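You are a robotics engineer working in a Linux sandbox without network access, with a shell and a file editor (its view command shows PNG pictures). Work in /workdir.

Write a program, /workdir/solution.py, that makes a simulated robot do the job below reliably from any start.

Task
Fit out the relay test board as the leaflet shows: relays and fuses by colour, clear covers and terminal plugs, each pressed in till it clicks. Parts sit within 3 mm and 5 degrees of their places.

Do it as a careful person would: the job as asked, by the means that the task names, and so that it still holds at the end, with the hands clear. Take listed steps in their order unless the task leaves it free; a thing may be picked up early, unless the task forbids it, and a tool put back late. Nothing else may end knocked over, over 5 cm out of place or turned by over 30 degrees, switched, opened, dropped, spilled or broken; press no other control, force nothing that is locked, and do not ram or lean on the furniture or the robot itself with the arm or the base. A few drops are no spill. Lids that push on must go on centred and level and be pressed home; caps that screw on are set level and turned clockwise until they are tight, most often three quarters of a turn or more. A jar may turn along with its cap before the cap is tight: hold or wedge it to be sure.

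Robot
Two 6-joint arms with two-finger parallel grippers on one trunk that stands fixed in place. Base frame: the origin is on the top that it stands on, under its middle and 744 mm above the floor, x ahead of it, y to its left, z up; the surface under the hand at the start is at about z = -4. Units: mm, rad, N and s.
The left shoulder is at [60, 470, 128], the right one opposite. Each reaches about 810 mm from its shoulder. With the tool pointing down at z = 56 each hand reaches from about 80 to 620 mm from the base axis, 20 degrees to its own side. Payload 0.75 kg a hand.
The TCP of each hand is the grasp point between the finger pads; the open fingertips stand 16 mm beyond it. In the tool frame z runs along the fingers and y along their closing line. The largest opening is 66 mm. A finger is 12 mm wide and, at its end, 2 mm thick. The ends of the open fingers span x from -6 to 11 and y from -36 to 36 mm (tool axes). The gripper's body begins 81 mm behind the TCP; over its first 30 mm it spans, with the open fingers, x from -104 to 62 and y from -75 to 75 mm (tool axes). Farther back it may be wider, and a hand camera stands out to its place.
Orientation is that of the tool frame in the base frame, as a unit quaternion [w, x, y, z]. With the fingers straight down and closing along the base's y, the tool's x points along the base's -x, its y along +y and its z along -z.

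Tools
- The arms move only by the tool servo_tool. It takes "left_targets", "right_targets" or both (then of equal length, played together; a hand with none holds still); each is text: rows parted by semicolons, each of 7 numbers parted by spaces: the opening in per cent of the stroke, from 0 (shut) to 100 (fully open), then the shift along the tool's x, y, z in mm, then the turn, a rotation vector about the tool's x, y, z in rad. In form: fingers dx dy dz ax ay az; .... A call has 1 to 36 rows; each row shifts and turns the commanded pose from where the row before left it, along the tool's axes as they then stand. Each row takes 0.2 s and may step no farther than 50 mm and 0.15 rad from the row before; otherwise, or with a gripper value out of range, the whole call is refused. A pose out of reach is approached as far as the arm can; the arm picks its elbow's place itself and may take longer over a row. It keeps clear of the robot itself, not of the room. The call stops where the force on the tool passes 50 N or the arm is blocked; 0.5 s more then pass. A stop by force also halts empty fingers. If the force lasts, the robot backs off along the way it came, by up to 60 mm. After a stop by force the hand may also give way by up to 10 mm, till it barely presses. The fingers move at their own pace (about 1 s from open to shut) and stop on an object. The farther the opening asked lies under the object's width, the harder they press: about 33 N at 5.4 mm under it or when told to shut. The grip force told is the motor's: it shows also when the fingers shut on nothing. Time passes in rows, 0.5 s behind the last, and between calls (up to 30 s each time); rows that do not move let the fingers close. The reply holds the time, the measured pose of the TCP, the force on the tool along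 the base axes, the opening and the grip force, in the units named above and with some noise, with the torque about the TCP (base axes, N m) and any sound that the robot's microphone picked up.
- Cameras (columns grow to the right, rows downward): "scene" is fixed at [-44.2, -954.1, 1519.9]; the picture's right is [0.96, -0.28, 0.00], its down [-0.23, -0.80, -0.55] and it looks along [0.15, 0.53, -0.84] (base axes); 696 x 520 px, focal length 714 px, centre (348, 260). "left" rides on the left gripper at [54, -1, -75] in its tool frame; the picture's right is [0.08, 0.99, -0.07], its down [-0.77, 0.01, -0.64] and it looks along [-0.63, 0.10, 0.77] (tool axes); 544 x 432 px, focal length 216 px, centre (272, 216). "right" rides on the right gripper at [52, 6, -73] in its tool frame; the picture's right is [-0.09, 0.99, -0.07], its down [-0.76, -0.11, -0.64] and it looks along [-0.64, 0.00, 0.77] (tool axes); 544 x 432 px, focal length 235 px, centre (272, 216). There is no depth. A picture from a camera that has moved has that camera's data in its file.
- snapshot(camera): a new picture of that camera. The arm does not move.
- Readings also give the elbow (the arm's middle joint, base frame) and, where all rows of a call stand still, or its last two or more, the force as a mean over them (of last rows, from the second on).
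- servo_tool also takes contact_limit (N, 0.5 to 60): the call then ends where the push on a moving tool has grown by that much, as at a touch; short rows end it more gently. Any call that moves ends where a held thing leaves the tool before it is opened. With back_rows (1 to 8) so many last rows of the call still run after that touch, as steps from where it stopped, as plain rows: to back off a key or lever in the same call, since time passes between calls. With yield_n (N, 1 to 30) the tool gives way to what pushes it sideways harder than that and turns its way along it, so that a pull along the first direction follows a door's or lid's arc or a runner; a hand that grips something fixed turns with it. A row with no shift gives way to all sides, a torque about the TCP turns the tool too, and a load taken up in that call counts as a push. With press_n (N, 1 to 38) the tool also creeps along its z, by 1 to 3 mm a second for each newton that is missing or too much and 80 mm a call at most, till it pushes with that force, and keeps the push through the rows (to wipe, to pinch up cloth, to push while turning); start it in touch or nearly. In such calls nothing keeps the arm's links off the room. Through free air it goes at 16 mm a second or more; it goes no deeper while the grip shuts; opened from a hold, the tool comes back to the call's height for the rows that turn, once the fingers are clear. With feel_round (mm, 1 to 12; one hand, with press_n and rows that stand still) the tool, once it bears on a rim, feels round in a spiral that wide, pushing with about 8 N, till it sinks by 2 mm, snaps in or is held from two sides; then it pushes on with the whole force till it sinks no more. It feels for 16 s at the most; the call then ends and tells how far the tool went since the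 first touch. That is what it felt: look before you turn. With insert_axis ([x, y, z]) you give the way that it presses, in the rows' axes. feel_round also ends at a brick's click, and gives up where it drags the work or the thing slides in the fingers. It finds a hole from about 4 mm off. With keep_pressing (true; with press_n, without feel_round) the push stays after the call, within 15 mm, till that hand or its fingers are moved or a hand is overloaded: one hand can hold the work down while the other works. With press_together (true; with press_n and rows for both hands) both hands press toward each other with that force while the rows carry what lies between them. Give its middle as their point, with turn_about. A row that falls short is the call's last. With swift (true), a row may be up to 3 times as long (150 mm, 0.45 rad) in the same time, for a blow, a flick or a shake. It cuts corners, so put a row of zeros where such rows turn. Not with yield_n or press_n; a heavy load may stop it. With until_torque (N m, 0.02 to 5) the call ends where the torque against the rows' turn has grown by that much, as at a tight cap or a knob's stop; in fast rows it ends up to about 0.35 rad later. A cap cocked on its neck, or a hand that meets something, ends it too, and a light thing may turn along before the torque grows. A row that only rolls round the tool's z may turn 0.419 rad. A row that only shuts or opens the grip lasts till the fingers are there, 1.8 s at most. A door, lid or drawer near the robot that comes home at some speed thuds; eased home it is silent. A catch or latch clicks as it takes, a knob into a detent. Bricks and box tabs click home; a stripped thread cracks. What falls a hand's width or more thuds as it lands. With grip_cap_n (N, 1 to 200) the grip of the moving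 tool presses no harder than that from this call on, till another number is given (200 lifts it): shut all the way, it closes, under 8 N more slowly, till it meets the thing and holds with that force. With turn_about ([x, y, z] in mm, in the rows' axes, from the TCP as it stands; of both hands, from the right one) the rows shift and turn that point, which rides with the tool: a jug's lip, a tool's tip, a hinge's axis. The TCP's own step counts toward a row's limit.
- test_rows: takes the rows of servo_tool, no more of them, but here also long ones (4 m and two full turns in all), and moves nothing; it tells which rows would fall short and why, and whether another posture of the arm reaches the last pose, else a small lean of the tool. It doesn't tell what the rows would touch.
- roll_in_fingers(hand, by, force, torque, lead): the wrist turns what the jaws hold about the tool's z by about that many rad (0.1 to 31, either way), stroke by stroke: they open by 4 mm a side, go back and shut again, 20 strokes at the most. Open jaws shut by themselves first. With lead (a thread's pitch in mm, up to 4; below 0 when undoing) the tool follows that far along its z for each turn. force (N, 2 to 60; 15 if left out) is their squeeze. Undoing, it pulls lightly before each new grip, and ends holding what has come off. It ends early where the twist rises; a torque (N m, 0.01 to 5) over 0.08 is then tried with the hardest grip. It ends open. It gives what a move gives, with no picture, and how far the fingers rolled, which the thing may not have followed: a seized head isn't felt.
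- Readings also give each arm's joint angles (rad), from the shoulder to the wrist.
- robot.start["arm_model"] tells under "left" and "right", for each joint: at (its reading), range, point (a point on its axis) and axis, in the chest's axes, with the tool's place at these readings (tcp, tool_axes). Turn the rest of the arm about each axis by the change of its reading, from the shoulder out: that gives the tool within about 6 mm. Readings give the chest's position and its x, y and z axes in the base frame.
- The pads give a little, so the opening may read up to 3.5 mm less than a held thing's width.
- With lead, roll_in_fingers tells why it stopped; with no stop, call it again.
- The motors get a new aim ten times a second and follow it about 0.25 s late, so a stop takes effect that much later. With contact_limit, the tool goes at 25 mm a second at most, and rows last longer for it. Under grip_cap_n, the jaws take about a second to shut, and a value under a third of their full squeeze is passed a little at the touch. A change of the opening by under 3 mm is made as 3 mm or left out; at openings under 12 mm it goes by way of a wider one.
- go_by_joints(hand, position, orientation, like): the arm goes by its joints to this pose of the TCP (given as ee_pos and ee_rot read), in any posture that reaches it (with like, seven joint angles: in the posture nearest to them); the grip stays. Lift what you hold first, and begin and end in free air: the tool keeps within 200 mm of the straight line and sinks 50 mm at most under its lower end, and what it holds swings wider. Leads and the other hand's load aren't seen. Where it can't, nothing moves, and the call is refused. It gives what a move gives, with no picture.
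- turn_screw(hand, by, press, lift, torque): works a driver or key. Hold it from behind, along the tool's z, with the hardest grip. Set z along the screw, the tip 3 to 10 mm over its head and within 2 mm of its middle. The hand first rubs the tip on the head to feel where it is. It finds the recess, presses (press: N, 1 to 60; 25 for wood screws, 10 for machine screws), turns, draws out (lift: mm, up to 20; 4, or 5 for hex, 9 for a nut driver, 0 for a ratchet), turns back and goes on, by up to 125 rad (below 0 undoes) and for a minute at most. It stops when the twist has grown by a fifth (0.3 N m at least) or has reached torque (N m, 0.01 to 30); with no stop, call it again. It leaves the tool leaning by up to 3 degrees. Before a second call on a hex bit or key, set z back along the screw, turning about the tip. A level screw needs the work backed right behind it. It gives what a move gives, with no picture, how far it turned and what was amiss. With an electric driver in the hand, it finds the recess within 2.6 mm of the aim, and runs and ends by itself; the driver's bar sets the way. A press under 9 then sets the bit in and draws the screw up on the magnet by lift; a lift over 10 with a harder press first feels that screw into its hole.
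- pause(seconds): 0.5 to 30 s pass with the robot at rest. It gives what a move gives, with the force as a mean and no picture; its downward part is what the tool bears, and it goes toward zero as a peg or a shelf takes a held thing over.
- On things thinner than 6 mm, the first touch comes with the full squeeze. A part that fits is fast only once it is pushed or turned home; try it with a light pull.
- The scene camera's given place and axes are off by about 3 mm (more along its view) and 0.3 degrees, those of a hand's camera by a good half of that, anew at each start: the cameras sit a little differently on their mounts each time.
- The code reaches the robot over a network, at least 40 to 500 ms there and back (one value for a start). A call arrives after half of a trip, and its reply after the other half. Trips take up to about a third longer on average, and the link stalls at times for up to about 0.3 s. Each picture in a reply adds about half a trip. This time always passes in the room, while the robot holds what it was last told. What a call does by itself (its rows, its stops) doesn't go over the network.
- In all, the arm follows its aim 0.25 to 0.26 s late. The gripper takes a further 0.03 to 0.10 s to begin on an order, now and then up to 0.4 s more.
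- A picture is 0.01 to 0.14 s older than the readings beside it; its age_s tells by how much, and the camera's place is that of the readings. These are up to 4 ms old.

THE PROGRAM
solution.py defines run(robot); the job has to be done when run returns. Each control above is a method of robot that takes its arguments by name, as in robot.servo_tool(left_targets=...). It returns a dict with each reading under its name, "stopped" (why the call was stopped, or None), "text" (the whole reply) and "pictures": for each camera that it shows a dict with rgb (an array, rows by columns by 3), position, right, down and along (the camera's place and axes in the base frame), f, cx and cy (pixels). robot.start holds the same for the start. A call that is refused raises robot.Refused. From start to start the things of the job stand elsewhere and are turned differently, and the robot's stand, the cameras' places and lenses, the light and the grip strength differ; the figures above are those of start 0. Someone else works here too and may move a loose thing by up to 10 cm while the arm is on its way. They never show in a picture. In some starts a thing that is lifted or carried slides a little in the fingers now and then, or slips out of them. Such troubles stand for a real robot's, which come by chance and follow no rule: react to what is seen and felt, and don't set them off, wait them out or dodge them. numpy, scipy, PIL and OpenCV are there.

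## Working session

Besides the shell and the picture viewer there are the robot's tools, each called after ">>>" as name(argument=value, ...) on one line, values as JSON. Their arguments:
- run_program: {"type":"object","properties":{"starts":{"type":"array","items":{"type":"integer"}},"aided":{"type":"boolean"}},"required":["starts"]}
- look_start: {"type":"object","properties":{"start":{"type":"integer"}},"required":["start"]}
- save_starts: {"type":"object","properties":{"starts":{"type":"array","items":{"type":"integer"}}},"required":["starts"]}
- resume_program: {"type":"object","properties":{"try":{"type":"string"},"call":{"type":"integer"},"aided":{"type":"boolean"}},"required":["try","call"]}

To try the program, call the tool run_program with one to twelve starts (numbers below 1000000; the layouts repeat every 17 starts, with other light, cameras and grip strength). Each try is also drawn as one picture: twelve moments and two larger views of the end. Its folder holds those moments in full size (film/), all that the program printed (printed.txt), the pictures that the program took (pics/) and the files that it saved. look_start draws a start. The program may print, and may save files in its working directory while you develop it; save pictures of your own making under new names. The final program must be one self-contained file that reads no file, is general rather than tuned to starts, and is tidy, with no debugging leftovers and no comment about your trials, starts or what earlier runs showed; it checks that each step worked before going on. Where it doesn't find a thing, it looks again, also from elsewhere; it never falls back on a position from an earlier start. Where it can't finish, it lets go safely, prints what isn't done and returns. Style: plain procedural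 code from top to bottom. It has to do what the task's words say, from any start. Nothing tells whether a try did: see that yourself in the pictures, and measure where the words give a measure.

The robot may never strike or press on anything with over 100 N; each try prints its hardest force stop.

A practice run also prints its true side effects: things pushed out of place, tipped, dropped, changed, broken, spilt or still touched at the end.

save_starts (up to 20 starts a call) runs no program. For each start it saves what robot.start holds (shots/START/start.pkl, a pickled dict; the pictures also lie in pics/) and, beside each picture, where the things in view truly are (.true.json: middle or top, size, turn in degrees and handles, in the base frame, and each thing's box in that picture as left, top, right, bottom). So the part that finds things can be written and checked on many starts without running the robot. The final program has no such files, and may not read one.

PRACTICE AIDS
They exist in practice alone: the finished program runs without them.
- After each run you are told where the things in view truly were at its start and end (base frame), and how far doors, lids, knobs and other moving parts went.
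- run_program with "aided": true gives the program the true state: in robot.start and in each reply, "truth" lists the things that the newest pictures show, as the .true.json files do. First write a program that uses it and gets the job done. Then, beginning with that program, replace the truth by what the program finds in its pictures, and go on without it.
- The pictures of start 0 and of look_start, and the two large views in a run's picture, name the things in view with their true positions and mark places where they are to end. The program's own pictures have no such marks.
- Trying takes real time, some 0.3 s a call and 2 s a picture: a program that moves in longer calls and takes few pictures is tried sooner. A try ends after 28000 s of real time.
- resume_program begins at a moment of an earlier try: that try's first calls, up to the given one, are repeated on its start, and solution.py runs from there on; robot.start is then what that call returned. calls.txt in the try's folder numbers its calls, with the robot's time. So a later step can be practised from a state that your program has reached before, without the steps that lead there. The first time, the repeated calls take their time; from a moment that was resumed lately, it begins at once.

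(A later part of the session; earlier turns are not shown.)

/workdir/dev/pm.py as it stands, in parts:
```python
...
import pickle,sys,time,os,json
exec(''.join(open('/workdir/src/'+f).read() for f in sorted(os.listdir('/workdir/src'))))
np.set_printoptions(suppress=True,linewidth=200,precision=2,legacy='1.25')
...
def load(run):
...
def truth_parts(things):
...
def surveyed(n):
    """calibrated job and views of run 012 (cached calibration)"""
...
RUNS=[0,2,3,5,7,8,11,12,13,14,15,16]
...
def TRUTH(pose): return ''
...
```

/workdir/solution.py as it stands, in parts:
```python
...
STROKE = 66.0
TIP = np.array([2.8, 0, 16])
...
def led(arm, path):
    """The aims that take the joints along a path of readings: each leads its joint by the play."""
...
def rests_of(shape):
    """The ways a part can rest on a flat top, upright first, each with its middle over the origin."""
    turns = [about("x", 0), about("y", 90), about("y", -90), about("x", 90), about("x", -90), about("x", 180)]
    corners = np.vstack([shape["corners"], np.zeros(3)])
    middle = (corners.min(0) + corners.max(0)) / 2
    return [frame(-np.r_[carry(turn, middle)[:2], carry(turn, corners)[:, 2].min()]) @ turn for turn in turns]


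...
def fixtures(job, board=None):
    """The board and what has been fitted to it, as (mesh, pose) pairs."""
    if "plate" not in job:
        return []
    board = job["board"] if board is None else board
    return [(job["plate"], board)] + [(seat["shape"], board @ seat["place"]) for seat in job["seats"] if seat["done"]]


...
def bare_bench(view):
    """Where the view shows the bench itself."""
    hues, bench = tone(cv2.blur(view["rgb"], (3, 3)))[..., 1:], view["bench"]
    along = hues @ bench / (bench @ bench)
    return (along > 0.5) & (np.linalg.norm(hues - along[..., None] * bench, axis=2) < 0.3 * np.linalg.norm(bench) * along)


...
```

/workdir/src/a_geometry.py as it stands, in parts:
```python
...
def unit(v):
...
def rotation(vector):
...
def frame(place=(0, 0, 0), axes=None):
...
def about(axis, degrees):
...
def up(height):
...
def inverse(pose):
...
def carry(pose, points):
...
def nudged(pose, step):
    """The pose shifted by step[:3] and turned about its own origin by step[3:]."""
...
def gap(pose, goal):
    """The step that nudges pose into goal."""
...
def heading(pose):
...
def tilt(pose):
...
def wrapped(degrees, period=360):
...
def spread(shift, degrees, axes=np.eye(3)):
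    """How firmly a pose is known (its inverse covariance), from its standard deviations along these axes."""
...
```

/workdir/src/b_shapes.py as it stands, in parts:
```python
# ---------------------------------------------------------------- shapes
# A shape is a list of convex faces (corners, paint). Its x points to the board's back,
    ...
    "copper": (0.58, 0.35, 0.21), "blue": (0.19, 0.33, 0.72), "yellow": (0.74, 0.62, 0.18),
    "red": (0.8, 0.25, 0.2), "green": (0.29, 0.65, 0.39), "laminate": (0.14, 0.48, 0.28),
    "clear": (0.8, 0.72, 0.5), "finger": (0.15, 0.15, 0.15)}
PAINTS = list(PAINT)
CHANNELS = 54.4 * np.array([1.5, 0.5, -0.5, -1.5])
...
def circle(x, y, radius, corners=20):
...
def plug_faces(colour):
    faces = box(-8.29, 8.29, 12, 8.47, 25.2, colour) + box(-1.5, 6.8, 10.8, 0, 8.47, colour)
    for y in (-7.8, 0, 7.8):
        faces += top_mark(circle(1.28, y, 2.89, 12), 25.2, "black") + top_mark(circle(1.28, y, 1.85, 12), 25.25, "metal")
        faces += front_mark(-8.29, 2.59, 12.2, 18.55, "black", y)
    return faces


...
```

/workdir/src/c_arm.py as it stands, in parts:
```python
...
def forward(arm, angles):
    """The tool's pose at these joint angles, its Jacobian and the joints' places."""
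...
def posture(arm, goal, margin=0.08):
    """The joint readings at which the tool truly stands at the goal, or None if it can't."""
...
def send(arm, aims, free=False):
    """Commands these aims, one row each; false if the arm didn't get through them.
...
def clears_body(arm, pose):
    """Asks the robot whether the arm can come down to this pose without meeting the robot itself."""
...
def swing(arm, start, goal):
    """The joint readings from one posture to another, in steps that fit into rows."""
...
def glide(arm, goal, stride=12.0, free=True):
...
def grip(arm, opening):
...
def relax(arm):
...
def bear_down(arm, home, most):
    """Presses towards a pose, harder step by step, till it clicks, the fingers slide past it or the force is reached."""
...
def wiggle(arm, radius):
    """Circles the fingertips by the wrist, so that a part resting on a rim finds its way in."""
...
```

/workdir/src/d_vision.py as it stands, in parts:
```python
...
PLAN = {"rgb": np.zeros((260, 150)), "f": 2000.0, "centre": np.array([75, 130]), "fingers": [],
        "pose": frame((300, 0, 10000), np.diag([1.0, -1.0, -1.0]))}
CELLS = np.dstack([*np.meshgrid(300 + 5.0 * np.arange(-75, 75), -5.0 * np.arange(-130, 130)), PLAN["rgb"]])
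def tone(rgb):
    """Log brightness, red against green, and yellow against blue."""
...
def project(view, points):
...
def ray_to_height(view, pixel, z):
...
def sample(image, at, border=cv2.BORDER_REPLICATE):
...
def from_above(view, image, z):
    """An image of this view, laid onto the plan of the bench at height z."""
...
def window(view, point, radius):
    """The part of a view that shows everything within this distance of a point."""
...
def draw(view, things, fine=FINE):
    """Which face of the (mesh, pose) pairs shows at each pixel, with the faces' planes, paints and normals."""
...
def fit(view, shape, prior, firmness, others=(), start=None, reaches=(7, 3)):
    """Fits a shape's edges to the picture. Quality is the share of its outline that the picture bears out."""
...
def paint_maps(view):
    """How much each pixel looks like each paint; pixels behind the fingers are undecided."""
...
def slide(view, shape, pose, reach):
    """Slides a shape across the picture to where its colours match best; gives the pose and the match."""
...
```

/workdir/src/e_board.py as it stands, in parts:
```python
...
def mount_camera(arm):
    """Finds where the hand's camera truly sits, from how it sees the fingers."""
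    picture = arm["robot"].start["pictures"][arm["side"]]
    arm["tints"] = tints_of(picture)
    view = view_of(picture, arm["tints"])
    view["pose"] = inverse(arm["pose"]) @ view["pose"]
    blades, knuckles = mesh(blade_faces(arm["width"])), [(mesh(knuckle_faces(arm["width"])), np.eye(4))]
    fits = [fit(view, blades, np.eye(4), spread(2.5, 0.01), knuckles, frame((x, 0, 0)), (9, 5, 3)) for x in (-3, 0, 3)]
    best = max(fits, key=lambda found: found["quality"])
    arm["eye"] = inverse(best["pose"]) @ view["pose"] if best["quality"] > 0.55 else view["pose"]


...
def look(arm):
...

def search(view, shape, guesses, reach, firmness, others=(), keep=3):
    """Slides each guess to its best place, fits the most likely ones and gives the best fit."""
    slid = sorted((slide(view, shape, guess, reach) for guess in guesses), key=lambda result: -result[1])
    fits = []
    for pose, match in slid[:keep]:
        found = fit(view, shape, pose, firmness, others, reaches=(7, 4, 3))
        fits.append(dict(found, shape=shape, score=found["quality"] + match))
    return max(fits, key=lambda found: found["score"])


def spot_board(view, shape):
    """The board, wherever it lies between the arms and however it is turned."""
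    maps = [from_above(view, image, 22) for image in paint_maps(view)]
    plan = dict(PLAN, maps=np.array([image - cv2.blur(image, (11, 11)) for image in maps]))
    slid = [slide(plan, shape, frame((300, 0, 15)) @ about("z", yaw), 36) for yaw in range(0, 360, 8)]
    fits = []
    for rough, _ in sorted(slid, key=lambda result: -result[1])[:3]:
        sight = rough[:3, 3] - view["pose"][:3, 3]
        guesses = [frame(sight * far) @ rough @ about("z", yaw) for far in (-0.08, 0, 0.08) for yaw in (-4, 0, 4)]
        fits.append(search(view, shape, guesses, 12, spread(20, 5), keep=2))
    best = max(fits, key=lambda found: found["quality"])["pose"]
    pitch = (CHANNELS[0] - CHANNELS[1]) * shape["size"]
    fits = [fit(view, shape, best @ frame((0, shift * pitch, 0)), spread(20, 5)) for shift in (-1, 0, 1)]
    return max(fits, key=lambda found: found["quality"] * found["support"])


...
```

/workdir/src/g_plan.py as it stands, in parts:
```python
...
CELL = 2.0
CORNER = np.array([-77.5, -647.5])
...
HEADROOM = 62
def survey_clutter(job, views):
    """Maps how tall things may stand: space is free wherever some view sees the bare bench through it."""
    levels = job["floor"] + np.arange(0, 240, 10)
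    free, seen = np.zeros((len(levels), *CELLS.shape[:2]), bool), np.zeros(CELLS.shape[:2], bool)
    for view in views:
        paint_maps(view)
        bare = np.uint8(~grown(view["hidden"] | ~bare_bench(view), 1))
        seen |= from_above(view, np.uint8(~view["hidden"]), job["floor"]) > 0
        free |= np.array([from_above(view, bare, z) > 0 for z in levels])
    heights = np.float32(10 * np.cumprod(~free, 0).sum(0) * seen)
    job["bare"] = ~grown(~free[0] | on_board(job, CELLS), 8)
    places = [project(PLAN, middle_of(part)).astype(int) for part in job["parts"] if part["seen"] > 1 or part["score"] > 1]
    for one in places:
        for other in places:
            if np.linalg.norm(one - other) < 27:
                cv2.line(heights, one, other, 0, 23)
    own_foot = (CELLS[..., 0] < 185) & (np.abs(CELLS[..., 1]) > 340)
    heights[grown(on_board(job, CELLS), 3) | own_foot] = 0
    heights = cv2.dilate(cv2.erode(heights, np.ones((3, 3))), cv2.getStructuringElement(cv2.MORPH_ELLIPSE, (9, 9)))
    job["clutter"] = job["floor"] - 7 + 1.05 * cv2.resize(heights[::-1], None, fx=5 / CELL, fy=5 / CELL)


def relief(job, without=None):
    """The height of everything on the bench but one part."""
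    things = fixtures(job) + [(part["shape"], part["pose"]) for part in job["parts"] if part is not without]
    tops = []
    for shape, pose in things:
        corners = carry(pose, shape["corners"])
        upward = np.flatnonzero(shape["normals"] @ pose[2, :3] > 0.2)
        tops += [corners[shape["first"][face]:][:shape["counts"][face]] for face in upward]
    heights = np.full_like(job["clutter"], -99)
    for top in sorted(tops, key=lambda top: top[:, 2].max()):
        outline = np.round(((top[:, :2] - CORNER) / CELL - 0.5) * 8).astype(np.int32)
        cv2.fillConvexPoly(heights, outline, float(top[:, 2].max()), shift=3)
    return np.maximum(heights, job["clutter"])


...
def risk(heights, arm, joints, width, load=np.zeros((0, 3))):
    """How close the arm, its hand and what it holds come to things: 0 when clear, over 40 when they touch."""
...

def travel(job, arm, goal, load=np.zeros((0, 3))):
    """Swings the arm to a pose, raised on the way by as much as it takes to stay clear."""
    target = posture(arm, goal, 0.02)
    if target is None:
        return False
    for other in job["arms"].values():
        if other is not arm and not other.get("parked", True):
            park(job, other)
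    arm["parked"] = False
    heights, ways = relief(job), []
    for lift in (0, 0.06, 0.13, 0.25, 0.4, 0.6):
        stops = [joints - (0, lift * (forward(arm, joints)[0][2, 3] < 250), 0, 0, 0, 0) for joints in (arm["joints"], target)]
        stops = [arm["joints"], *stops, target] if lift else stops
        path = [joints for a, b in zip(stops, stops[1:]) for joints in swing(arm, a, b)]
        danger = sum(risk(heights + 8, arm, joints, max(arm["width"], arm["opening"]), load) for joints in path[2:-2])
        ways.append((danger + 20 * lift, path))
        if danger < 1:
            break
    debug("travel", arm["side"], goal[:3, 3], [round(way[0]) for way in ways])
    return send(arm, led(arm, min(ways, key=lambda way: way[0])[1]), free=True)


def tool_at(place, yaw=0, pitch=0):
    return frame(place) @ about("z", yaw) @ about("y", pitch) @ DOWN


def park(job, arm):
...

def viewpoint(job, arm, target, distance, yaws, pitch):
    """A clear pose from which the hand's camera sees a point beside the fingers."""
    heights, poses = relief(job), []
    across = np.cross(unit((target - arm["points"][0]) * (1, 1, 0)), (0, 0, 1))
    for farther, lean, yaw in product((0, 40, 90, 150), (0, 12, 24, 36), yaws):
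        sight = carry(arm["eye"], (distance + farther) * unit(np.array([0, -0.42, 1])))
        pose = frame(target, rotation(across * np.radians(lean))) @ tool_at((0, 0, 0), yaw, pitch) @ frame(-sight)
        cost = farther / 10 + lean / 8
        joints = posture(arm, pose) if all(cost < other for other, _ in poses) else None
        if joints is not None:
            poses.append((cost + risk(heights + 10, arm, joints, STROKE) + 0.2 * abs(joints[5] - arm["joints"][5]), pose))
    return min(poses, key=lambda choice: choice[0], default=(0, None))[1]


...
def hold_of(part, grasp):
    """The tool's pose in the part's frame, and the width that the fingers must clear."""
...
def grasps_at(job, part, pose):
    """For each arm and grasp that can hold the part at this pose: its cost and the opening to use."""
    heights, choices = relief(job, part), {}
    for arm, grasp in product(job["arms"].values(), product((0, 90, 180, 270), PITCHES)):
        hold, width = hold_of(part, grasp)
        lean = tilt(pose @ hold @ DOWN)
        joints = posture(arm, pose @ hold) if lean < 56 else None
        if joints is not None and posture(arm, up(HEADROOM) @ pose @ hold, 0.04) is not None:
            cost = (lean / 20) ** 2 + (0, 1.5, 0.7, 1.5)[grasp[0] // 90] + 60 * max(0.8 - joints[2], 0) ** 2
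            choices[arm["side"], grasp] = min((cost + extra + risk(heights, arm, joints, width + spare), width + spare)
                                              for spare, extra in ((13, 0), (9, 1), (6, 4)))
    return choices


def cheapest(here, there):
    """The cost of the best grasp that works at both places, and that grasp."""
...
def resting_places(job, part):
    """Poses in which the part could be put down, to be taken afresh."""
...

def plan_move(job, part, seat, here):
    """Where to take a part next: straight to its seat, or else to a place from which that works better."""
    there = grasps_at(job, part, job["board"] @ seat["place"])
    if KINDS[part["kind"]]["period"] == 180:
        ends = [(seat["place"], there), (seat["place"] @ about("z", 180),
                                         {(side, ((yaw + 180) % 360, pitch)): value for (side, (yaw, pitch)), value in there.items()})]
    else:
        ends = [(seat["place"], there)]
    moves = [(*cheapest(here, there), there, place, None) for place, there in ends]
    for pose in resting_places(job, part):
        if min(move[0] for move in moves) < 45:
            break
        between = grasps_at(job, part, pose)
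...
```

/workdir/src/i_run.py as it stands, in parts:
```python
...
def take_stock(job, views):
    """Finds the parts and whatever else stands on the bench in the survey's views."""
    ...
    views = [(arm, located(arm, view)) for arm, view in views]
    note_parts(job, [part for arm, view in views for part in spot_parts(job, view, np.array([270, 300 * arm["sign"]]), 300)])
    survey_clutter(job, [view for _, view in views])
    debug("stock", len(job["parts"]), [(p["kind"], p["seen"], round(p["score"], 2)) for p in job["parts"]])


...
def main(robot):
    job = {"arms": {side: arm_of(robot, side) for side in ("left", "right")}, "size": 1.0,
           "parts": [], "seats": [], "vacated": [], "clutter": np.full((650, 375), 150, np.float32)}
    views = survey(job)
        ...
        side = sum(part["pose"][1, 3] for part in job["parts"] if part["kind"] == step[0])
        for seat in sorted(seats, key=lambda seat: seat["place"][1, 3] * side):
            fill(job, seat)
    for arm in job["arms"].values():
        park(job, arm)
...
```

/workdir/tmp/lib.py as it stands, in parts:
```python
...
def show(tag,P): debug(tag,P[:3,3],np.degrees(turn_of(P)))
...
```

View /workdir/tmp/a.png

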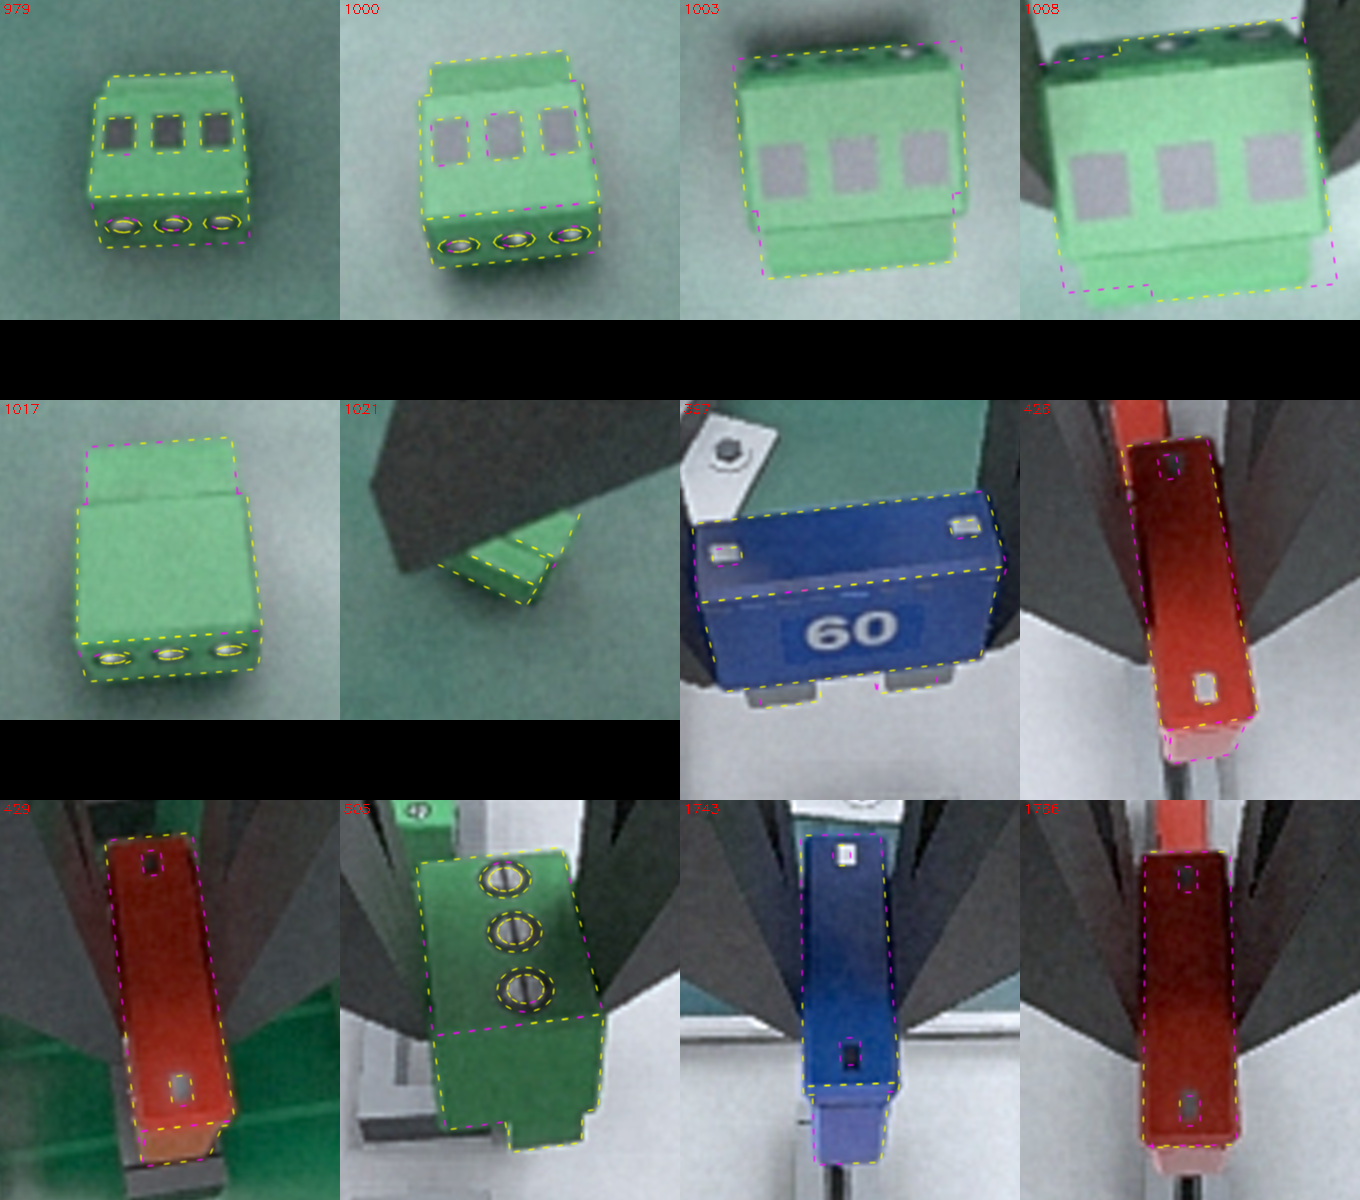

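```bash
cd /workdir && cat > src/f_parts.py <<'E'
# ---------------------------------------------------------------- finding the parts
# seat: x and z of a fitted part on the board. rims: how far above that its foot meets an edge.
# period: the turn after which it is the same again. sure: the score from which a sighting counts.
# grips: for fingers that close along its y and along its x, the tips' x and z and the width to clear.
# top: x and z of the point to press on. twins: the turns about y and z that leave its body's
# outline the same, made about the height "middle". A part is "astray" if it may lie any way up.

KINDS = {
    "relay": {"faces": relay_faces, "colours": ("blue", "yellow"), "seat": (38.6, 4.65), "rims": (6.5,),
              "period": 360, "sure": 0.85, "grips": ((-3.6, 19, 24.5), (-0.5, 20, 31)), "top": (0, 39.2),
              "middle": 24, "twins": [(0, 0)]},
    "cover": {"faces": cover_faces, "colours": ("clear",), "seat": (38.6, 11.15), "rims": (33, 5.8),
              "period": 180, "sure": 1.15, "grips": ((0, 22, 33), (0, 22, 39)), "top": (0, 39.3),
              "middle": 19.65, "twins": [(0, 0), (90, 0), (180, 0), (270, 0)]},
    "fuse": {"faces": fuse_faces, "colours": ("blue", "red"), "seat": (-5.7, 2.4), "rims": (11.1,),
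             "period": 180, "sure": 0.72, "grips": ((0, 19, 29), (0, 21, 9)), "top": (0, 32.2),
             "middle": 21.76, "twins": [(0, 0), (180, 0)]},
    "plug": {"faces": plug_faces, "colours": ("green",), "seat": (-44.6, 2.0), "rims": (15.3, 8.8),
             "period": 360, "sure": 0.97, "grips": ((1, 15, 24), (0, 19, 16.6)), "top": (2, 25.2),
             "middle": 16.84, "twins": list(product((0, 90, 180, 270), (0, 180)))}}


def grown(mask, by):
    return cv2.dilate(np.uint8(mask), np.ones((2 * by + 1,) * 2, np.uint8)) > 0


def bare_bench(view):
    """Where the view shows the bench itself."""
    hues, bench = tone(cv2.blur(view["rgb"], (3, 3)))[..., 1:], view["bench"]
    along = hues @ bench / (bench @ bench)
    return (along > 0.5) & (np.linalg.norm(hues - along[..., None] * bench, axis=2) < 0.3 * np.linalg.norm(bench) * along)


def rests_of(shape):
    """The ways a part can rest on a flat top, upright first, each with its middle over the origin."""
    turns = [about("x", 0), about("y", 90), about("y", -90), about("x", 90), about("x", -90), about("x", 180)]
    corners = np.vstack([shape["corners"], np.zeros(3)])
    middle = (corners.min(0) + corners.max(0)) / 2
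    return [frame(-np.r_[carry(turn, middle)[:2], carry(turn, corners)[:, 2].min()]) @ turn for turn in turns]


def centre_of(part):
    return up(KINDS[part["kind"]]["middle"] * part["shape"]["size"])


def middle_of(part):
    return (part["pose"] @ centre_of(part))[:3, 3]


def apart(one, other):
    return np.linalg.norm((middle_of(one) - middle_of(other))[:2])


def swivelled(part, turn):
    """The part's pose after a turn about its middle, given in the base's axes."""
    return frame(middle_of(part)) @ turn @ frame(-middle_of(part)) @ part["pose"]


def on_board(job, point):
    return np.all(np.abs(carry(inverse(job["board"]), point)[..., :2]) < np.array([69, 117]) * job["size"], -1)


def fixtures(job, board=None):
    """The board and what has been fitted to it, as (mesh, pose) pairs."""
    if "plate" not in job:
        return []
    board = job["board"] if board is None else board
    return [(job["plate"], board)] + [(seat["shape"], board @ seat["place"]) for seat in job["seats"] if seat["done"]]


def paints_of(view, part):
    """The paint of the part at each pixel, or -1 where it doesn't show."""
    shown, _, paints, _ = draw(view, [(part["shape"], part["pose"])], 1)
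    return np.where(view["hidden"], -1, paints[shown])


def share_in_view(view, part):
    at = project(view, carry(part["pose"], part["shape"]["corners"][ConvexHull(part["shape"]["corners"]).vertices]))
    return sample(np.float32(~view["hidden"]), at[None], cv2.BORDER_CONSTANT).mean()


def details_match(view, part):
    """How well a plug's screws and wire holes, or the paler patch of a cover's open side, bear out its pose."""
    paints, tones = paints_of(view, part), tone(view["rgb"])
    own = paints == PAINTS.index(part["colour"])
    if part["kind"] == "plug" and own.any():
        green = np.clip(tones[..., 1] / min(np.median(tones[own, 1]), -0.1), 0, 1)
        return 6 * np.sum(0.7 - green[(paints >= 0) & ~own]) / own.sum()
    if part["kind"] == "cover" and own.any():
        corners = part["shape"]["corners"][-4:]
        rim = np.linspace(corners, np.roll(corners, 1, 0), 10)[1:-1].reshape(-1, 3)
        at = project(view, carry(part["pose"], np.array([0.7 * rim, 1.15 * rim])))
        inner, outer = sample(cv2.blur(tones[..., 2], (3, 3)), at)
        within = sample(np.float32(~grown(~own, 1)), at, cv2.BORDER_CONSTANT).min(0)
        return np.mean(within * np.clip((outer - inner) / 0.08, -1, 1))
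    return 0.0


def best_turn(view, part, period, reach, firmness, keep):
    """The best fit of a part near its pose, however it is turned about the upright."""
    part = dict(part, score=-1.0)
    for yaws, span in ((range(0, period, 30), reach), (range(0, period, 90), 2), (range(15, period, 15), 2)):
        guesses = [swivelled(part, about("z", yaw)) for yaw in yaws]
        part = max(part, {**part, **search(view, part["shape"], guesses, span, firmness, keep)}, key=score_of)
        if part["quality"] < 0.1:
            break
    return part


def weighed(views, part, pose, firmness):
    """The part, fitted from this pose to each view in turn and scored by them all."""
    scores = []
    for view in views[::-1]:
        part = {**part, **track(view, part["shape"], pose, 4 * (len(views) - 1), firmness)}
        scores.append(part["score"] + details_match(view, part))
    return dict(part, score=np.mean(scores))


def identify(job, views, point, kind, colour, astray, keep=3):
    """The part of this kind that the views show at a point, if any."""
    views, facts = [window(view, point, 55) for view in views], KINDS[kind]
    view, shape = views[0], job["shapes"][kind, colour]
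    reach = (14 if kind == "cover" else 11) * view["f"] / np.linalg.norm(point - view["pose"][:3, 3])
    ground = job["board"][2, 3] + 8 if on_board(job, point) else job["floor"]
    firmness = spread((6, 6, 8), (10, 10, 12)) if astray else spread((6, 6, 3), (2, 2, 12))
    parts = []
    for rest in rests_of(shape)[:6 if astray else 1]:
        part = {"kind": kind, "colour": colour, "shape": shape, "pose": rest, "astray": astray, "seen": 1, "tried": []}
        height = middle_of(part)[2]
        part["pose"] = frame(ray_to_height(view, project(view, point), ground + height) - middle_of(part)) @ rest
        parts.append(best_turn(view, part, 360 if astray else facts["period"], reach, firmness, keep))
    best = max((weighed(views, part, part["pose"], firmness) for part in parts), key=score_of)
    twins = [best["pose"] @ centre_of(best) @ about("y", y) @ about("z", z) @ inverse(centre_of(best))
             for y, z in facts["twins"][1:] if astray or y == 0]
    best = max([best] + [weighed(views, best, pose, firmness) for pose in twins], key=score_of)
    leans = [swivelled(best, frame(axes=rotation((x, y, 0)))) for x, y in circle(0, 0, 0.4, 6) if len(views) > 1]
    best = max([best] + [weighed(views, best, pose, firmness) for pose in leans], key=score_of)
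    if best["score"] < facts["sure"] - 0.1 * astray or share_in_view(view, best) < 0.7:
        return None
    own = paints_of(view, best) == PAINTS.index(colour)
    colour = max(facts["colours"], key=lambda name: view["maps"][PAINTS.index(name)][own].sum())
    return dict(best, colour=colour, shape=job["shapes"][kind, colour])


def spot_parts(job, view, around, radius, kinds=tuple(KINDS), astray=False):
    """The loose parts that a view shows within this distance of a point, but for those that are known."""
    maps, level = paint_maps(view), job["floor"] + 24
    shown, _, paints, _ = draw(view, fixtures(job), 1)
    sight = unit(CELLS + (0, 0, level) - view["pose"][:3, 3])
    near = (np.linalg.norm(CELLS[..., :2] - around[:2], axis=2) < radius) & (sight[..., 2] < -0.6)
    explained = view["hidden"] | bare_bench(view)
    if job["parts"]:
        explained |= grown(draw(view, [(part["shape"], part["pose"]) for part in job["parts"]], 1)[0] >= 0, 4)
    found = []
    for paint, colour in (("yellow",) * 2, ("red",) * 2, ("blue",) * 2, ("copper", "blue"), ("green",) * 2, ("clear",) * 2):
        suspects = [kind for kind in kinds if PAINTS.index(paint) in job["shapes"].get((kind, colour), {"paint": []})["paint"]]
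        alike = [PAINTS.index(name) for name in (paint, "clear", "laminate" if paint == "green" else "copper")]
        fixed, tried = grown(np.isin(paints[shown], alike) if astray else shown >= 0, 3), ~near
        for _ in range((4 if astray else 9) * bool(suspects)):
            plan = from_above(view, maps[PAINTS.index(paint)] * ~(explained | fixed), level)
            plan = cv2.GaussianBlur(plan, (0, 0), 2.4 if paint == "clear" else 1) * ~tried
            if plan.max() < {"clear": 0.5, "green": 0.4, "copper": 0.3}.get(paint, 0.17):
                break
            point = CELLS[np.unravel_index(plan.argmax(), plan.shape)] + (0, 0, level)
            tried |= np.linalg.norm(CELLS[..., :2] - point[:2], axis=2) < 22
            parts = list(filter(None, (identify(job, [view], point, kind, colour, astray) for kind in suspects)))
            if parts:
                found.append(max(parts, key=score_of))
                explained |= grown(paints_of(view, found[-1]) >= 0, 1)
    return found


def note_parts(job, sighted):
    """Puts sighted parts on the list, the best sighting of each."""
    for part in sorted(sighted, key=score_of, reverse=True):
        known = [other for other in job["parts"] if apart(part, other) < 20]
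        if known:
            known[0]["seen"] += 1
        else:
            job["parts"].append(part)


def forget(job, part):
    job["parts"] = [other for other in job["parts"] if other is not part]


E
cat > src/h_work.py <<'E'
# ---------------------------------------------------------------- taking a part

def nearer_arm(job, point):
    return job["arms"]["left" if point[1] > 0 else "right"]


def inspect(job, part):
    """Looks closely at a part, from its front; gives the part as it lies now, if it is still there."""
    point, period = middle_of(part), KINDS[part["kind"]]["period"]
    sides = [(0, period, 35, -35, 180), (120, -120, 80, -80)][:1 + part["astray"]]
    facing = heading(part["pose"]) if tilt(part["pose"]) < 45 else 0
    views = [look_at(job, nearer_arm(job, point), point, 175, facing + np.array(yaws), -16) for yaws in sides]
    forget(job, part)
    fresh = identify(job, views, point, part["kind"], part["colour"], part["astray"], keep=4 if part["astray"] else 9)
    debug("inspect", part["astray"], fresh and (fresh["colour"], fresh["quality"], fresh["score"], heading(fresh["pose"]), tilt(fresh["pose"])), TRUTH(part["pose"]))
    if fresh:
        fresh.update(tried=part["tried"], inspected=True)
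        job["parts"].append(fresh)
        clear_ground(job, fresh)
    note_parts(job, spot_parts(job, views[0], point, 110))
    return fresh


def parts_for(job, seat):
    return [part for part in job["parts"] if part["kind"] == seat["kind"]
            and (part["colour"] == seat["colour"] or part["kind"] == "relay" and "inspected" not in part)]


def look_for(job, kind, places):
    """Looks at one place after another till a part of this kind is found that wasn't known."""
    for number, place in enumerate(places):
        point = np.r_[place[:2], job["floor"] + 20]
        view = look_at(job, nearer_arm(job, point), point, 230, ((0, 40, -40), (90, -90))[number % 2])
        sighted = spot_parts(job, view, point, 170, [kind], astray=True)
        debug("look_for", point, [(middle_of(part).round(), part["quality"], part["score"], tilt(part["pose"])) for part in sighted])
        for part in sorted(sighted, key=score_of, reverse=True)[:2]:
            if all(apart(part, other) > 20 for other in job["parts"]) and inspect(job, part):
                return


def holding(arm):
    return arm["opening"] == 0 and arm["width"] > 3


def see_held(view, arm, part):
    """Measures how the part sits in the fingers: as before, unless it has clearly slid."""
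    view = window(view, carry(arm["pose"], TIP), 55)
    firmness = spread((3, 0.5, 3), (1, 5, 4 if part["kind"] == "relay" else 1.5), arm["pose"])
    prior, before = arm["pose"] @ part["gripped"], arm["pose"] @ part["held"]
    found = fit(view, part["shape"], prior, firmness, start=before, reaches=(3, 2))
    others = [fit(view, part["shape"], prior, firmness, start=before, reaches=(7, 3, 2))]
    if max(found["quality"], others[0]["quality"]) < 0.8 * part["clarity"]:
        slides = [frame(TIP + (x, 0, z)) @ about("y", pitch) @ frame(-TIP)
                  for x, z, pitch in product((0, -4, 4), (0, -4, 4, -8, 8), (0, -12, 12))]
        others += [fit(view, part["shape"], pose, firmness, reaches=(7, 3, 2))
                   for pose in arm["pose"] @ np.array(slides) @ part["gripped"]]
    if max(map(quality_of, others)) > 1.12 * found["quality"]:
        found = max(others, key=quality_of)
    part["pose"], part["clarity"] = found["pose"], max(found["quality"], 0.9 * part["clarity"])
    part["held"] = inverse(arm["pose"]) @ part["pose"]


def take(job, part, move):
    """Grips the part and lifts it; false if it isn't in the fingers afterwards."""
    arm, (hold, width) = move["arm"], hold_of(part, move["grasp"])
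    above = up(carry(part["pose"], part["shape"]["corners"])[:, 2].max() - carry(part["pose"] @ hold, TIP)[2] + 9)
    arm["opening"] = min(width + 22, STROKE)
    if not travel(job, arm, up(HEADROOM) @ part["pose"] @ hold):
        return False
    arm["opening"] = move["take"]
    for _ in range(3):
        glide(arm, above @ part["pose"] @ hold, 8)
        view = window(look(arm), middle_of(part), 55)
        found = max((track(view, part["shape"], swivelled(part, about("z", yaw)), 15, spread((4, 4, 2.5), (3, 3, 5)))
                     for yaw in (0, -15, 15)), key=quality_of)
        debug("near", found["quality"], found["score"], gap(part["pose"], found["pose"]) * (1, 1, 1, 57, 57, 57),
              gap(above @ found["pose"] @ hold, arm["pose"])[:3], TRUTH(found["pose"]))
        if found["quality"] < 0.22 or found["score"] < 0.55:
            return False
        part["pose"] = found["pose"]
        if np.linalg.norm(gap(arm["pose"], above @ part["pose"] @ hold) * (1, 1, 0.3, 10, 10, 20)) < 3.5:
            break
    for _ in range(4):
        glide(arm, part["pose"] @ hold, 6, free=False)
        miss = gap(part["pose"] @ hold, arm["pose"])[:3]
        debug("down", miss, arm["force"])
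        if miss[2] > 6:
            return False
        if np.linalg.norm(miss * (1, 1, 0.7)) < 1.8:
            break
    grip(arm, 0)
    debug("grip", arm["width"], width)
    if not -6 < arm["width"] - width < 2.5:
        grip(arm, max(move["take"], arm["width"] + 6))
        return False
    forget(job, part)
    part["held"] = inverse(arm["pose"]) @ part["pose"]
    squared = gap(part["held"], inverse(hold)) * (0, 1, 0, 1, 0, part["kind"] != "relay")
    part["held"] = part["gripped"] = nudged(part["held"], squared)
    part["clarity"] = 0.4
    glide(arm, up(HEADROOM) @ arm["pose"], 8)
    if holding(arm):
        see_held(look(arm), arm, part)
        debug("held", part["clarity"], gap(inverse(hold), part["held"]) * (1, 1, 1, 57, 57, 57), TRUTH(part["pose"]))
    return holding(arm)


def let_go(arm, opening):
    relax(arm)
    grip(arm, max(opening, arm["width"] + 6))
    glide(arm, up(HEADROOM) @ arm["pose"], 8)


def load_of(part):
    corners = part["shape"]["corners"][::3]
    return carry(part["held"], np.vstack([corners, corners * (1, 1, 0)]))


def put_down(job, arm, part, rest, opening):
    """Stands or lays the part on a free spot; false if it was lost on the way."""
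    goal = rest @ inverse(part["held"])
    if travel(job, arm, up(HEADROOM) @ goal, load_of(part)) and glide(arm, up(8) @ goal):
        glide(arm, up(-3) @ goal, 3, free=False)
    if not holding(arm):
        return False
    job["parts"].append(dict(part, pose=arm["pose"] @ part["held"], astray=True, seated=False))
    let_go(arm, opening)
    return True


# ---------------------------------------------------------------- fitting a part

def see_board(job, view, part):
    """Where the board shows in a view taken close to it."""
    others = fixtures(job)[1:] + [(part["shape"], part["pose"])] * (part["kind"] != "cover")
    found = fit(view, job["plate"], job["board"], spread(2, 0.7), others)
    debug("   board", found["quality"], found["support"], gap(job["board"], found["pose"]) * (1, 1, 1, 57, 57, 57))
    return found["pose"] if found["quality"] > 0.3 else job["board"]


def gauge(job, arm, part, place):
    """Looks at the held part over its seat; gives the seat's pose and the part's offset from it."""
    view = look(arm)
    see_held(view, arm, part)
    seat = see_board(job, view, part) @ place
    offset = gap(np.eye(4), inverse(seat) @ part["pose"])
    debug("gauge", offset * (1, 1, 1, 57, 57, 57), "q", part["clarity"], "held", gap(part["gripped"], part["held"]) * (1, 1, 1, 57, 57, 57),
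          "F", arm["force"][2], TRUTH(part["pose"]))
    return seat, offset


def lower_in(job, arm, part, place):
    """Guides the part's foot past each rim of its seat; gives the seat's pose, or None if it didn't go in."""
    seat, offset = gauge(job, arm, part, place)
    for rim in np.array(KINDS[part["kind"]]["rims"]) * job["size"]:
        drift = np.zeros(3)
        for attempt in range(12):
            aside, lean = np.linalg.norm(offset[:2] * (1, 0.7)), np.linalg.norm(offset[3:])
            if arm["clicked"] or offset[2] < rim - 3 and lean < 0.1:
                break
            if rim < 7.5 and attempt and offset[2] < rim + 0.5 - 0.7 * aside and aside < 1.6 and lean < 0.07:
                break
            astray = aside > 3 or lean > 0.07 or attempt % 4 == 3
            glide(arm, seat @ frame(-drift) @ up(rim + 3 if astray else max(rim - 5, 2)) @ inverse(part["held"]), 4, astray)
            if not astray and offset[2] < rim + 1.5 and attempt and holding(arm):
                wiggle(arm, 1 + 0.15 * attempt)
            if not holding(arm):
                return None
            seat, offset = gauge(job, arm, part, place)
            drift[:2] = np.clip(drift[:2] + 0.3 * offset[:2], -1.5, 1.5)
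        else:
            return None
    return seat


def push_home(arm, part, seat):
    """Presses on the top of a part with the shut fingertips, for more force than the grip passes on."""
    x, z = np.array(KINDS[part["kind"]]["top"]) * part["shape"]["size"]
    edge = TIP - (np.clip(50 * arm["pose"][2, 0], -4.9, 4.9), 0, 0)
    home = frame(carry(seat, (x, 0, z)), arm["pose"]) @ frame(-edge)
    grip(arm, 0)
    for _ in range(3):
        glide(arm, up(11) @ home, 8)
        if np.linalg.norm(gap(home, arm["pose"])[:2]) < 1.3:
            break
    glide(arm, up(2) @ home, 3, free=False)
    bear_down(arm, home, 39)
    glide(arm, up(40) @ home, 8)


def insert(job, part, move):
    """Sets the part into its seat, presses it and lets go; false if it doesn't get that far."""
    arm, above = move["arm"], up(KINDS[part["kind"]]["rims"][0] * job["size"] + 6) @ job["board"] @ move["place"]
    arm["clicked"] = False
    if not travel(job, arm, up(HEADROOM) @ job["board"] @ move["place"] @ hold_of(part, move["grasp"])[0], load_of(part)):
        return False
    glide(arm, above @ inverse(part["held"]), 8)
    seat = lower_in(job, arm, part, move["place"]) if holding(arm) else None
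    if seat is None:
        return False
    bear_down(arm, up(seat[2, 3] - part["pose"][2, 3]) @ arm["pose"], 27)
    let_go(arm, move["leave"])
    if not arm["clicked"]:
        push_home(arm, part, seat)
    part["pose"] = seat
    return True


def check_seat(job, view, seat):
    """How far the part in a seat lies from its place."""
    board = see_board(job, view, dict(seat, pose=job["board"] @ seat["place"]))
    found = fit(view, seat["shape"], board @ seat["place"], spread(1.5, 3), fixtures(job, up(-2) @ board), reaches=(4, 3))
    offset = gap(np.eye(4), inverse(board @ seat["place"]) @ found["pose"])
    debug("check", found["quality"], offset * (1, 1, 1, 57, 57, 57), TRUTH(found["pose"]))
    return offset


def pair_up(job, empty):
    """The part and the seat to try next.

    A part that didn't click in one seat is tried in the others. Covers are dealt out in the order of their row.
    """
    parts, seat = parts_for(job, empty[0]), empty[0]
    for part in parts:
        if part.get("seated") or 0 < len(part["tried"]) < 4:
            return part, min(empty[::-1], key=lambda seat: part["tried"].count(seat["name"]))
    if seat["kind"] == "cover":
        way = job["row"] * (seat["place"][1, 3] - empty[-1]["place"][1, 3])
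        return max(parts, key=lambda part: way * abs(part["pose"][1, 3])), seat
    there = grasps_at(job, parts[0], job["board"] @ seat["place"])
    return min(parts, key=lambda part: min(cheapest(grasps_at(job, part, part["pose"]), there)[0], 99)
               + 200 * (part["colour"] != seat["colour"]) + 50 * len(part["tried"])
               - 100 * on_board(job, middle_of(part))), seat


def fit_part(job, part, seat):
    """Takes the part to its seat, or to a place on the way there, and notes what has become of it."""
    move = plan_move(job, part, seat)
    if move is None:
        part["tried"] = part["tried"] + [seat["name"]]
        return
    arm, origin = move["arm"], part["pose"]
    if take(job, part, move):
        if part["kind"] in ("relay", "cover") and not part["astray"] and not part.get("seated"):
            job["vacated"].append(origin[:3, 3])
        if move["rest"] is None and insert(job, part, move):
            grip(arm, STROKE)
            check_seat(job, look(arm), seat)
            seat["done"] = arm["clicked"]
            if not seat["done"]:
                job["row"] *= -1 if part["kind"] == "cover" and not part["tried"] else 1
                job["parts"].append(dict(part, seated=True, tried=part["tried"] + [seat["name"]]))
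            return
        if holding(arm):
            glide(arm, up(45 * (move["rest"] is None)) @ arm["pose"], 8)
            if put_down(job, arm, part, spare_place(job, part, move, origin), move["take"]):
                return
    where = arm["pose"][:3, 3]
    debug("LOST", where)
    glide(arm, up(45) @ arm["pose"], 8)
    forget(job, part)
    look_for(job, part["kind"], [where, where])


def fill(job, seats):
    """Fills the seats of one step of the leaflet, going on from what the cameras show whenever something fails."""
    for _ in range(5 * len(seats) + 3):
        empty = [seat for seat in seats if not seat["done"]]
        if empty and not parts_for(job, seats[0]):
            look_for(job, seats[0]["kind"], [np.array((x, y)) for y in (0, 200, -200, 390, -390) for x in (200, 400, 90)])
        if not empty or not parts_for(job, seats[0]):
            return
        known, seat = pair_up(job, empty)
        debug("=== fill", seat["name"], known["tried"])
        part = known if known.get("seated") else inspect(job, known)
        if part is None and len(parts_for(job, seat)) < len(empty):
            look_for(job, known["kind"], [middle_of(known)] * 2)
        elif part and part["colour"] == seat["colour"]:
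            fit_part(job, part, seat)


E
python - <<'E'
def sub(f,a,b):
    s=open('/workdir/src/'+f).read();assert a in s,(f,a);open('/workdir/src/'+f,'w').write(s.replace(a,b))
def cut(f,a,b,new):
    s=open('/workdir/src/'+f).read();i=s.index(a);j=s.index(b,i) if b else len(s);open('/workdir/src/'+f,'w').write(s[:i]+new+s[j:])
open('/workdir/dev/ed.py','w').write('''def sub(f,a,b):
    s=open('/workdir/src/'+f).read();assert a in s,(f,a);open('/workdir/src/'+f,'w').write(s.replace(a,b))
def cut(f,a,b,new):
    s=open('/workdir/src/'+f).read();i=s.index(a);j=s.index(b,i) if b else len(s);open('/workdir/src/'+f,'w').write(s[:i]+new+s[j:])
''')
sub('b_shapes.py','6.8, 10.8,','6.8, 10.6,')
cut('e_board.py','def search(','def spot_board','''def quality_of(found):
    return found["quality"]


def score_of(found):
    return found["score"]


def search(view, shape, guesses, reach, firmness, keep=3):
    """Slides each guess to its best place, fits the most likely ones and gives the best fit."""
    slid = sorted((slide(view, shape, guess, reach) for guess in guesses), key=lambda result: -result[1])
    fits = []
    for pose, match in slid[:keep]:
        found = fit(view, shape, pose, firmness, reaches=(7, 4, 3))
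        fits.append({"pose": found["pose"], "quality": found["quality"], "support": found["support"],
                     "information": found["information"], "score": found["quality"] + match})
    return max(fits, key=score_of)


def track(view, shape, pose, reach, firmness):
    """The best fit near a known pose: by its edges alone, or after sliding it by its colours."""
    slid, plain = search(view, shape, [pose], reach, firmness), fit(view, shape, pose, firmness, reaches=(6, 3))
    return max(slid, dict(plain, score=plain["quality"] + slid["score"] - slid["quality"]), key=score_of)


''')
sub('e_board.py','key=lambda found: found["quality"])','key=quality_of)')
sub('e_board.py','''        fits.append({"pose": found["pose"], "quality": found["quality"], "support": found["support"],
                     "information": found["information"], "score": found["quality"] + match})
''','''        fits.append(dict(found, score=found["quality"] + match))
''')
f='g_plan.py'
cut(f,'    places = [project(PLAN','    own_foot','''    places = [project(PLAN, middle_of(part)).astype(int) for part in job["parts"]]
    for place in places:
        neighbours = [other for other in places if np.linalg.norm(place - other) < 25]
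        for other in neighbours * (len(neighbours) > 2):
            cv2.line(heights, place, other, 0, 23)
''')
sub(f,'def relief(','''def clear_ground(job, part):
    """Takes the clutter off the map where a close look has shown a part instead."""
    column, row = ((middle_of(part)[:2] - CORNER) / CELL).astype(int).clip(0, np.array(job["clutter"].shape[::-1]) - 1)
    if job["clutter"][row, column] > job["floor"] + 5:
        cv2.circle(job["clutter"], (column, row), int(55 / CELL), job["floor"] - 7, -1)


def relief(''')
cut(f,'def travel(','def tool_at','''def make_room(job, arm):
    """Parks the other arm, if it is out over the bench."""
    for other in job["arms"].values():
        if other is not arm and not other.get("parked", True):
            park(job, other)


def route(heights, arm, target, load):
    """The joint readings on the way to a posture, raised by as much as it takes to stay clear."""
    ways = []
    for lift in (0, 0.06, 0.13, 0.25, 0.4, 0.6):
        stops = [joints - (0, lift * (forward(arm, joints)[0][2, 3] < 250), 0, 0, 0, 0) for joints in (arm["joints"], target)]
        stops = [arm["joints"], *stops, target] if lift else stops
        path = [joints for a, b in zip(stops, stops[1:]) for joints in swing(arm, a, b)]
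        danger = sum(risk(heights, arm, joints, max(arm["width"], arm["opening"]), load) for joints in path[2:-2])
        ways.append((danger + 20 * lift, path))
        if danger < 1:
            break
    debug("travel", arm["side"], [round(way[0]) for way in ways])
    return min(ways, key=lambda way: way[0])[1]


def travel(job, arm, goal, load=np.zeros((0, 3))):
    """Swings the arm to a pose; false if it doesn't get there, or loses its load."""
    target = posture(arm, goal, 0.02)
    if target is None:
        return False
    make_room(job, arm)
    arm["parked"] = False
    for _ in range(2):
        through = send(arm, led(arm, route(relief(job) + 8, arm, target, load)), free=True)
        if len(load) and not holding(arm):
            return False
        if through:
            return True
    return np.linalg.norm(gap(arm["pose"], goal)[:3]) < 12


''')
cut(f,'def viewpoint(','# ------','''def viewpoints(job, arm, target, distance, yaws, pitch):
    """Clear poses from which the hand's camera sees a point beside the fingers, the best first."""
    heights, poses = relief(job) + 10, []
    across = np.cross(unit((target - arm["points"][0]) * (1, 1, 0)), (0, 0, 1))
    for farther, lean, (rank, yaw) in product((0, 40, 90, 150), (0, 12, -12, 24, 36), enumerate(yaws)):
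        sight = carry(arm["eye"], (distance + farther) * unit(np.array([0, -0.42, 1])))
        pose = frame(target, rotation(across * np.radians(lean))) @ tool_at((0, 0, 0), yaw, pitch) @ frame(-sight)
        cost = farther / 10 + abs(lean) / 8 + 0.5 * max(rank - 1, 0)
        joints = posture(arm, pose) if sum(other < cost for other, _ in poses) < 12 else None
        if joints is not None:
            poses.append((cost + risk(heights, arm, joints, STROKE) + 0.1 * abs(joints[5] - arm["joints"][5]), pose))
    return [pose for _, pose in sorted(poses, key=lambda choice: choice[0])]


def look_at(job, arm, target, distance, yaws, pitch=-10):
    arm["opening"] = STROKE
    make_room(job, arm)
    for pose in viewpoints(job, arm, target, distance, yaws, pitch):
        if clears_body(arm, pose):
            travel(job, arm, pose)
            break
    return look(arm)


''')
sub(f,'(0, 1.5, 0.7, 1.5)[grasp[0] // 90]','(0, 3, 1, 3)[grasp[0] // 90]')
cut(f,'def plan_move(',None,'''def usable(job, part, key, pose):
    """Whether the robot agrees that this arm can hold the part there with this grasp."""
    make_room(job, job["arms"][key[0]])
    return clears_body(job["arms"][key[0]], pose @ hold_of(part, key[1])[0])


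def cheapest_usable(job, part, here, there, goal):
    """Like cheapest, but strikes out the grasps that the robot can't take up."""
    while True:
        cost, key = cheapest(here, there)
        if key is not None and not usable(job, part, key, part["pose"]):
            del here[key]
        elif key is not None and not usable(job, part, key, goal):
            del there[key]
        else:
            return cost, key


def plan_move(job, part, seat):
    """Where to take a part next: straight to its seat, or else to a place from which that works better."""
    here = grasps_at(job, part, part["pose"])
    places = [seat["place"] @ about("z", yaw) for yaw in range(0, 360, KINDS[part["kind"]]["period"])]
    ends = sorted(((grasps_at(job, part, job["board"] @ place), place) for place in places), key=lambda end: cheapest(here, end[0])[0])
    best = (np.inf, None)
    for there, place in ends:
        if cheapest(here, there)[0] < best[0]:
            best = min(best, (*cheapest_usable(job, part, here, there, job["board"] @ place), there, place, None), key=lambda move: move[0])
    for rest in resting_places(job, part):
        if best[0] < 45:
            break
        between = grasps_at(job, part, rest)
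        onward = 20 + min(150 + tilt(rest), *(cheapest(between, there)[0] for there, _ in ends))
        if cheapest(here, between)[0] + onward < best[0]:
            cost, key = cheapest_usable(job, part, here, between, rest)
            best = min(best, (cost + onward, key, between, None, rest), key=lambda move: move[0])
    if best[1] is None:
        return None
    cost, key, there, place, rest = best
    debug("plan", cost, key, here[key], there[key], "seat" if rest is None else rest[:3, 3])
    return {"arm": job["arms"][key[0]], "grasp": key[1], "take": here[key][1], "leave": there[key][1],
            "place": place, "rest": rest}


def spare_place(job, part, move, origin):
    """Where to put the held part down: as planned, else on the handiest free spot, else where it came from."""
    if move["rest"] is not None:
        return move["rest"]
    arm, heights, hold = move["arm"], relief(job), inverse(part["held"])
    choices = [(35, origin)]
    for number, rest in enumerate(resting_places(job, part)):
        joints = posture(arm, rest @ hold)
        if joints is not None and posture(arm, up(HEADROOM) @ rest @ hold) is not None:
            choices.append((risk(heights, arm, joints, move["take"]) + number // 8 + abs(joints[5] - arm["joints"][5]), rest))
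    return next((rest for _, rest in sorted(choices, key=lambda choice: choice[0]) if clears_body(arm, rest @ hold)), origin)


''')
f='i_run.py'
sub(f,'''    note_parts(job, [part for arm, view in views for part in spot_parts(job, view, np.array([270, 300 * arm["sign"]]), 300)])
''','''    note_parts(job, [part for arm, view in views for part in spot_parts(job, view, np.array([270, 300 * arm["sign"]]), 300)])
    likely = sorted(job["parts"], key=lambda part: -part["score"] - 0.15 * part["seen"])
    job["parts"] = [part for kind in KINDS for part in [part for part in likely if part["kind"] == kind][:len(CHANNELS)]]
''')
sub(f,'''        for seat in sorted(seats, key=lambda seat: seat["place"][1, 3] * side):
            fill(job, seat)
''','''        fill(job, sorted(seats, key=lambda seat: seat["place"][1, 3] * side))
''')
sub(f,'"size": 1.0,','"size": 1.0, "row": 1,')
sub(f,'np.full((650, 375), 150, np.float32)','np.zeros((650, 375), np.float32)')
E
cat > tmp/b.py <<'E'
# survey test on run 012
exec(open('/workdir/dev/pm.py').read())
debug=lambda *a:0
for n in RUNS[int(sys.argv[1])::2]:
    job,W,T=surveyed(n);job.update(parts=[],seats=[],vacated=[]);t=time.time()
    take_stock(job,[(job['arms'][s],dict(v,width=66)) for s in('left','right') for v in W[s][:6]])
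    P=truth_parts(T);used=set();msg=[]
    for kind,col,pose in P:
        near=[i for i,p in enumerate(job['parts']) if np.linalg.norm((p['pose']-pose)[:2,3])<22 and p['kind']==kind]
        if not near: msg.append('MISS %s %s'%(col,kind));continue
        p=job['parts'][near[0]];used.add(near[0]);e=wrapped(heading(p['pose'])-heading(pose),KINDS[kind]['period'])
        if abs(e)>12: msg.append('yaw %s %d'%(kind,e))
        if kind in('relay','fuse') and p['colour']!=col: msg.append('col %s %s'%(col,kind))
    msg+=['FALSE %s %s %d %.2f'%(p['kind'],p['pose'][:2,3].round(),p['seen'],p['score']) for i,p in enumerate(job['parts']) if i not in used]
    print(n,'%.0fs'%(time.time()-t),msg,flush=True)
E
export OMP_NUM_THREADS=1; (python tmp/b.py 0 > tmp/o0 2>&1 & python tmp/b.py 1 > tmp/o1 2>&1; wait); cat tmp/o0 tmp/o1
```

```text
0 36s ['MISS terminal plug', 'MISS terminal plug', 'FALSE plug [ 540. -176.] 3 1.20', 'FALSE plug [ 555. -194.] 3 1.15']
3 48s []
7 48s ['MISS terminal plug', 'FALSE plug [ 477. -214.] 6 1.55']
11 33s []
13 60s ['MISS red fuse', 'MISS terminal plug', 'MISS terminal plug', 'FALSE fuse [454. 173.] 2 1.23', 'FALSE plug [443. 101.] 2 1.94', 'FALSE plug [435. 132.] 3 1.45']
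15 32s []
2 41s []
5 26s []
8 44s ['MISS terminal plug', 'MISS terminal plug', 'FALSE plug [ 536. -154.] 2 1.45', 'FALSE plug [ 538. -205.] 2 1.18']
12 50s ['MISS red fuse', 'MISS terminal plug', 'MISS terminal plug', 'FALSE fuse [571. 272.] 1 0.93', 'FALSE plug [510. 205.] 4 1.42', 'FALSE plug [513. 167.] 3 1.29']
14 30s []
16 56s ['MISS blue relay', 'MISS terminal plug', 'FALSE plug [  38. -360.] 1 2.00']
```

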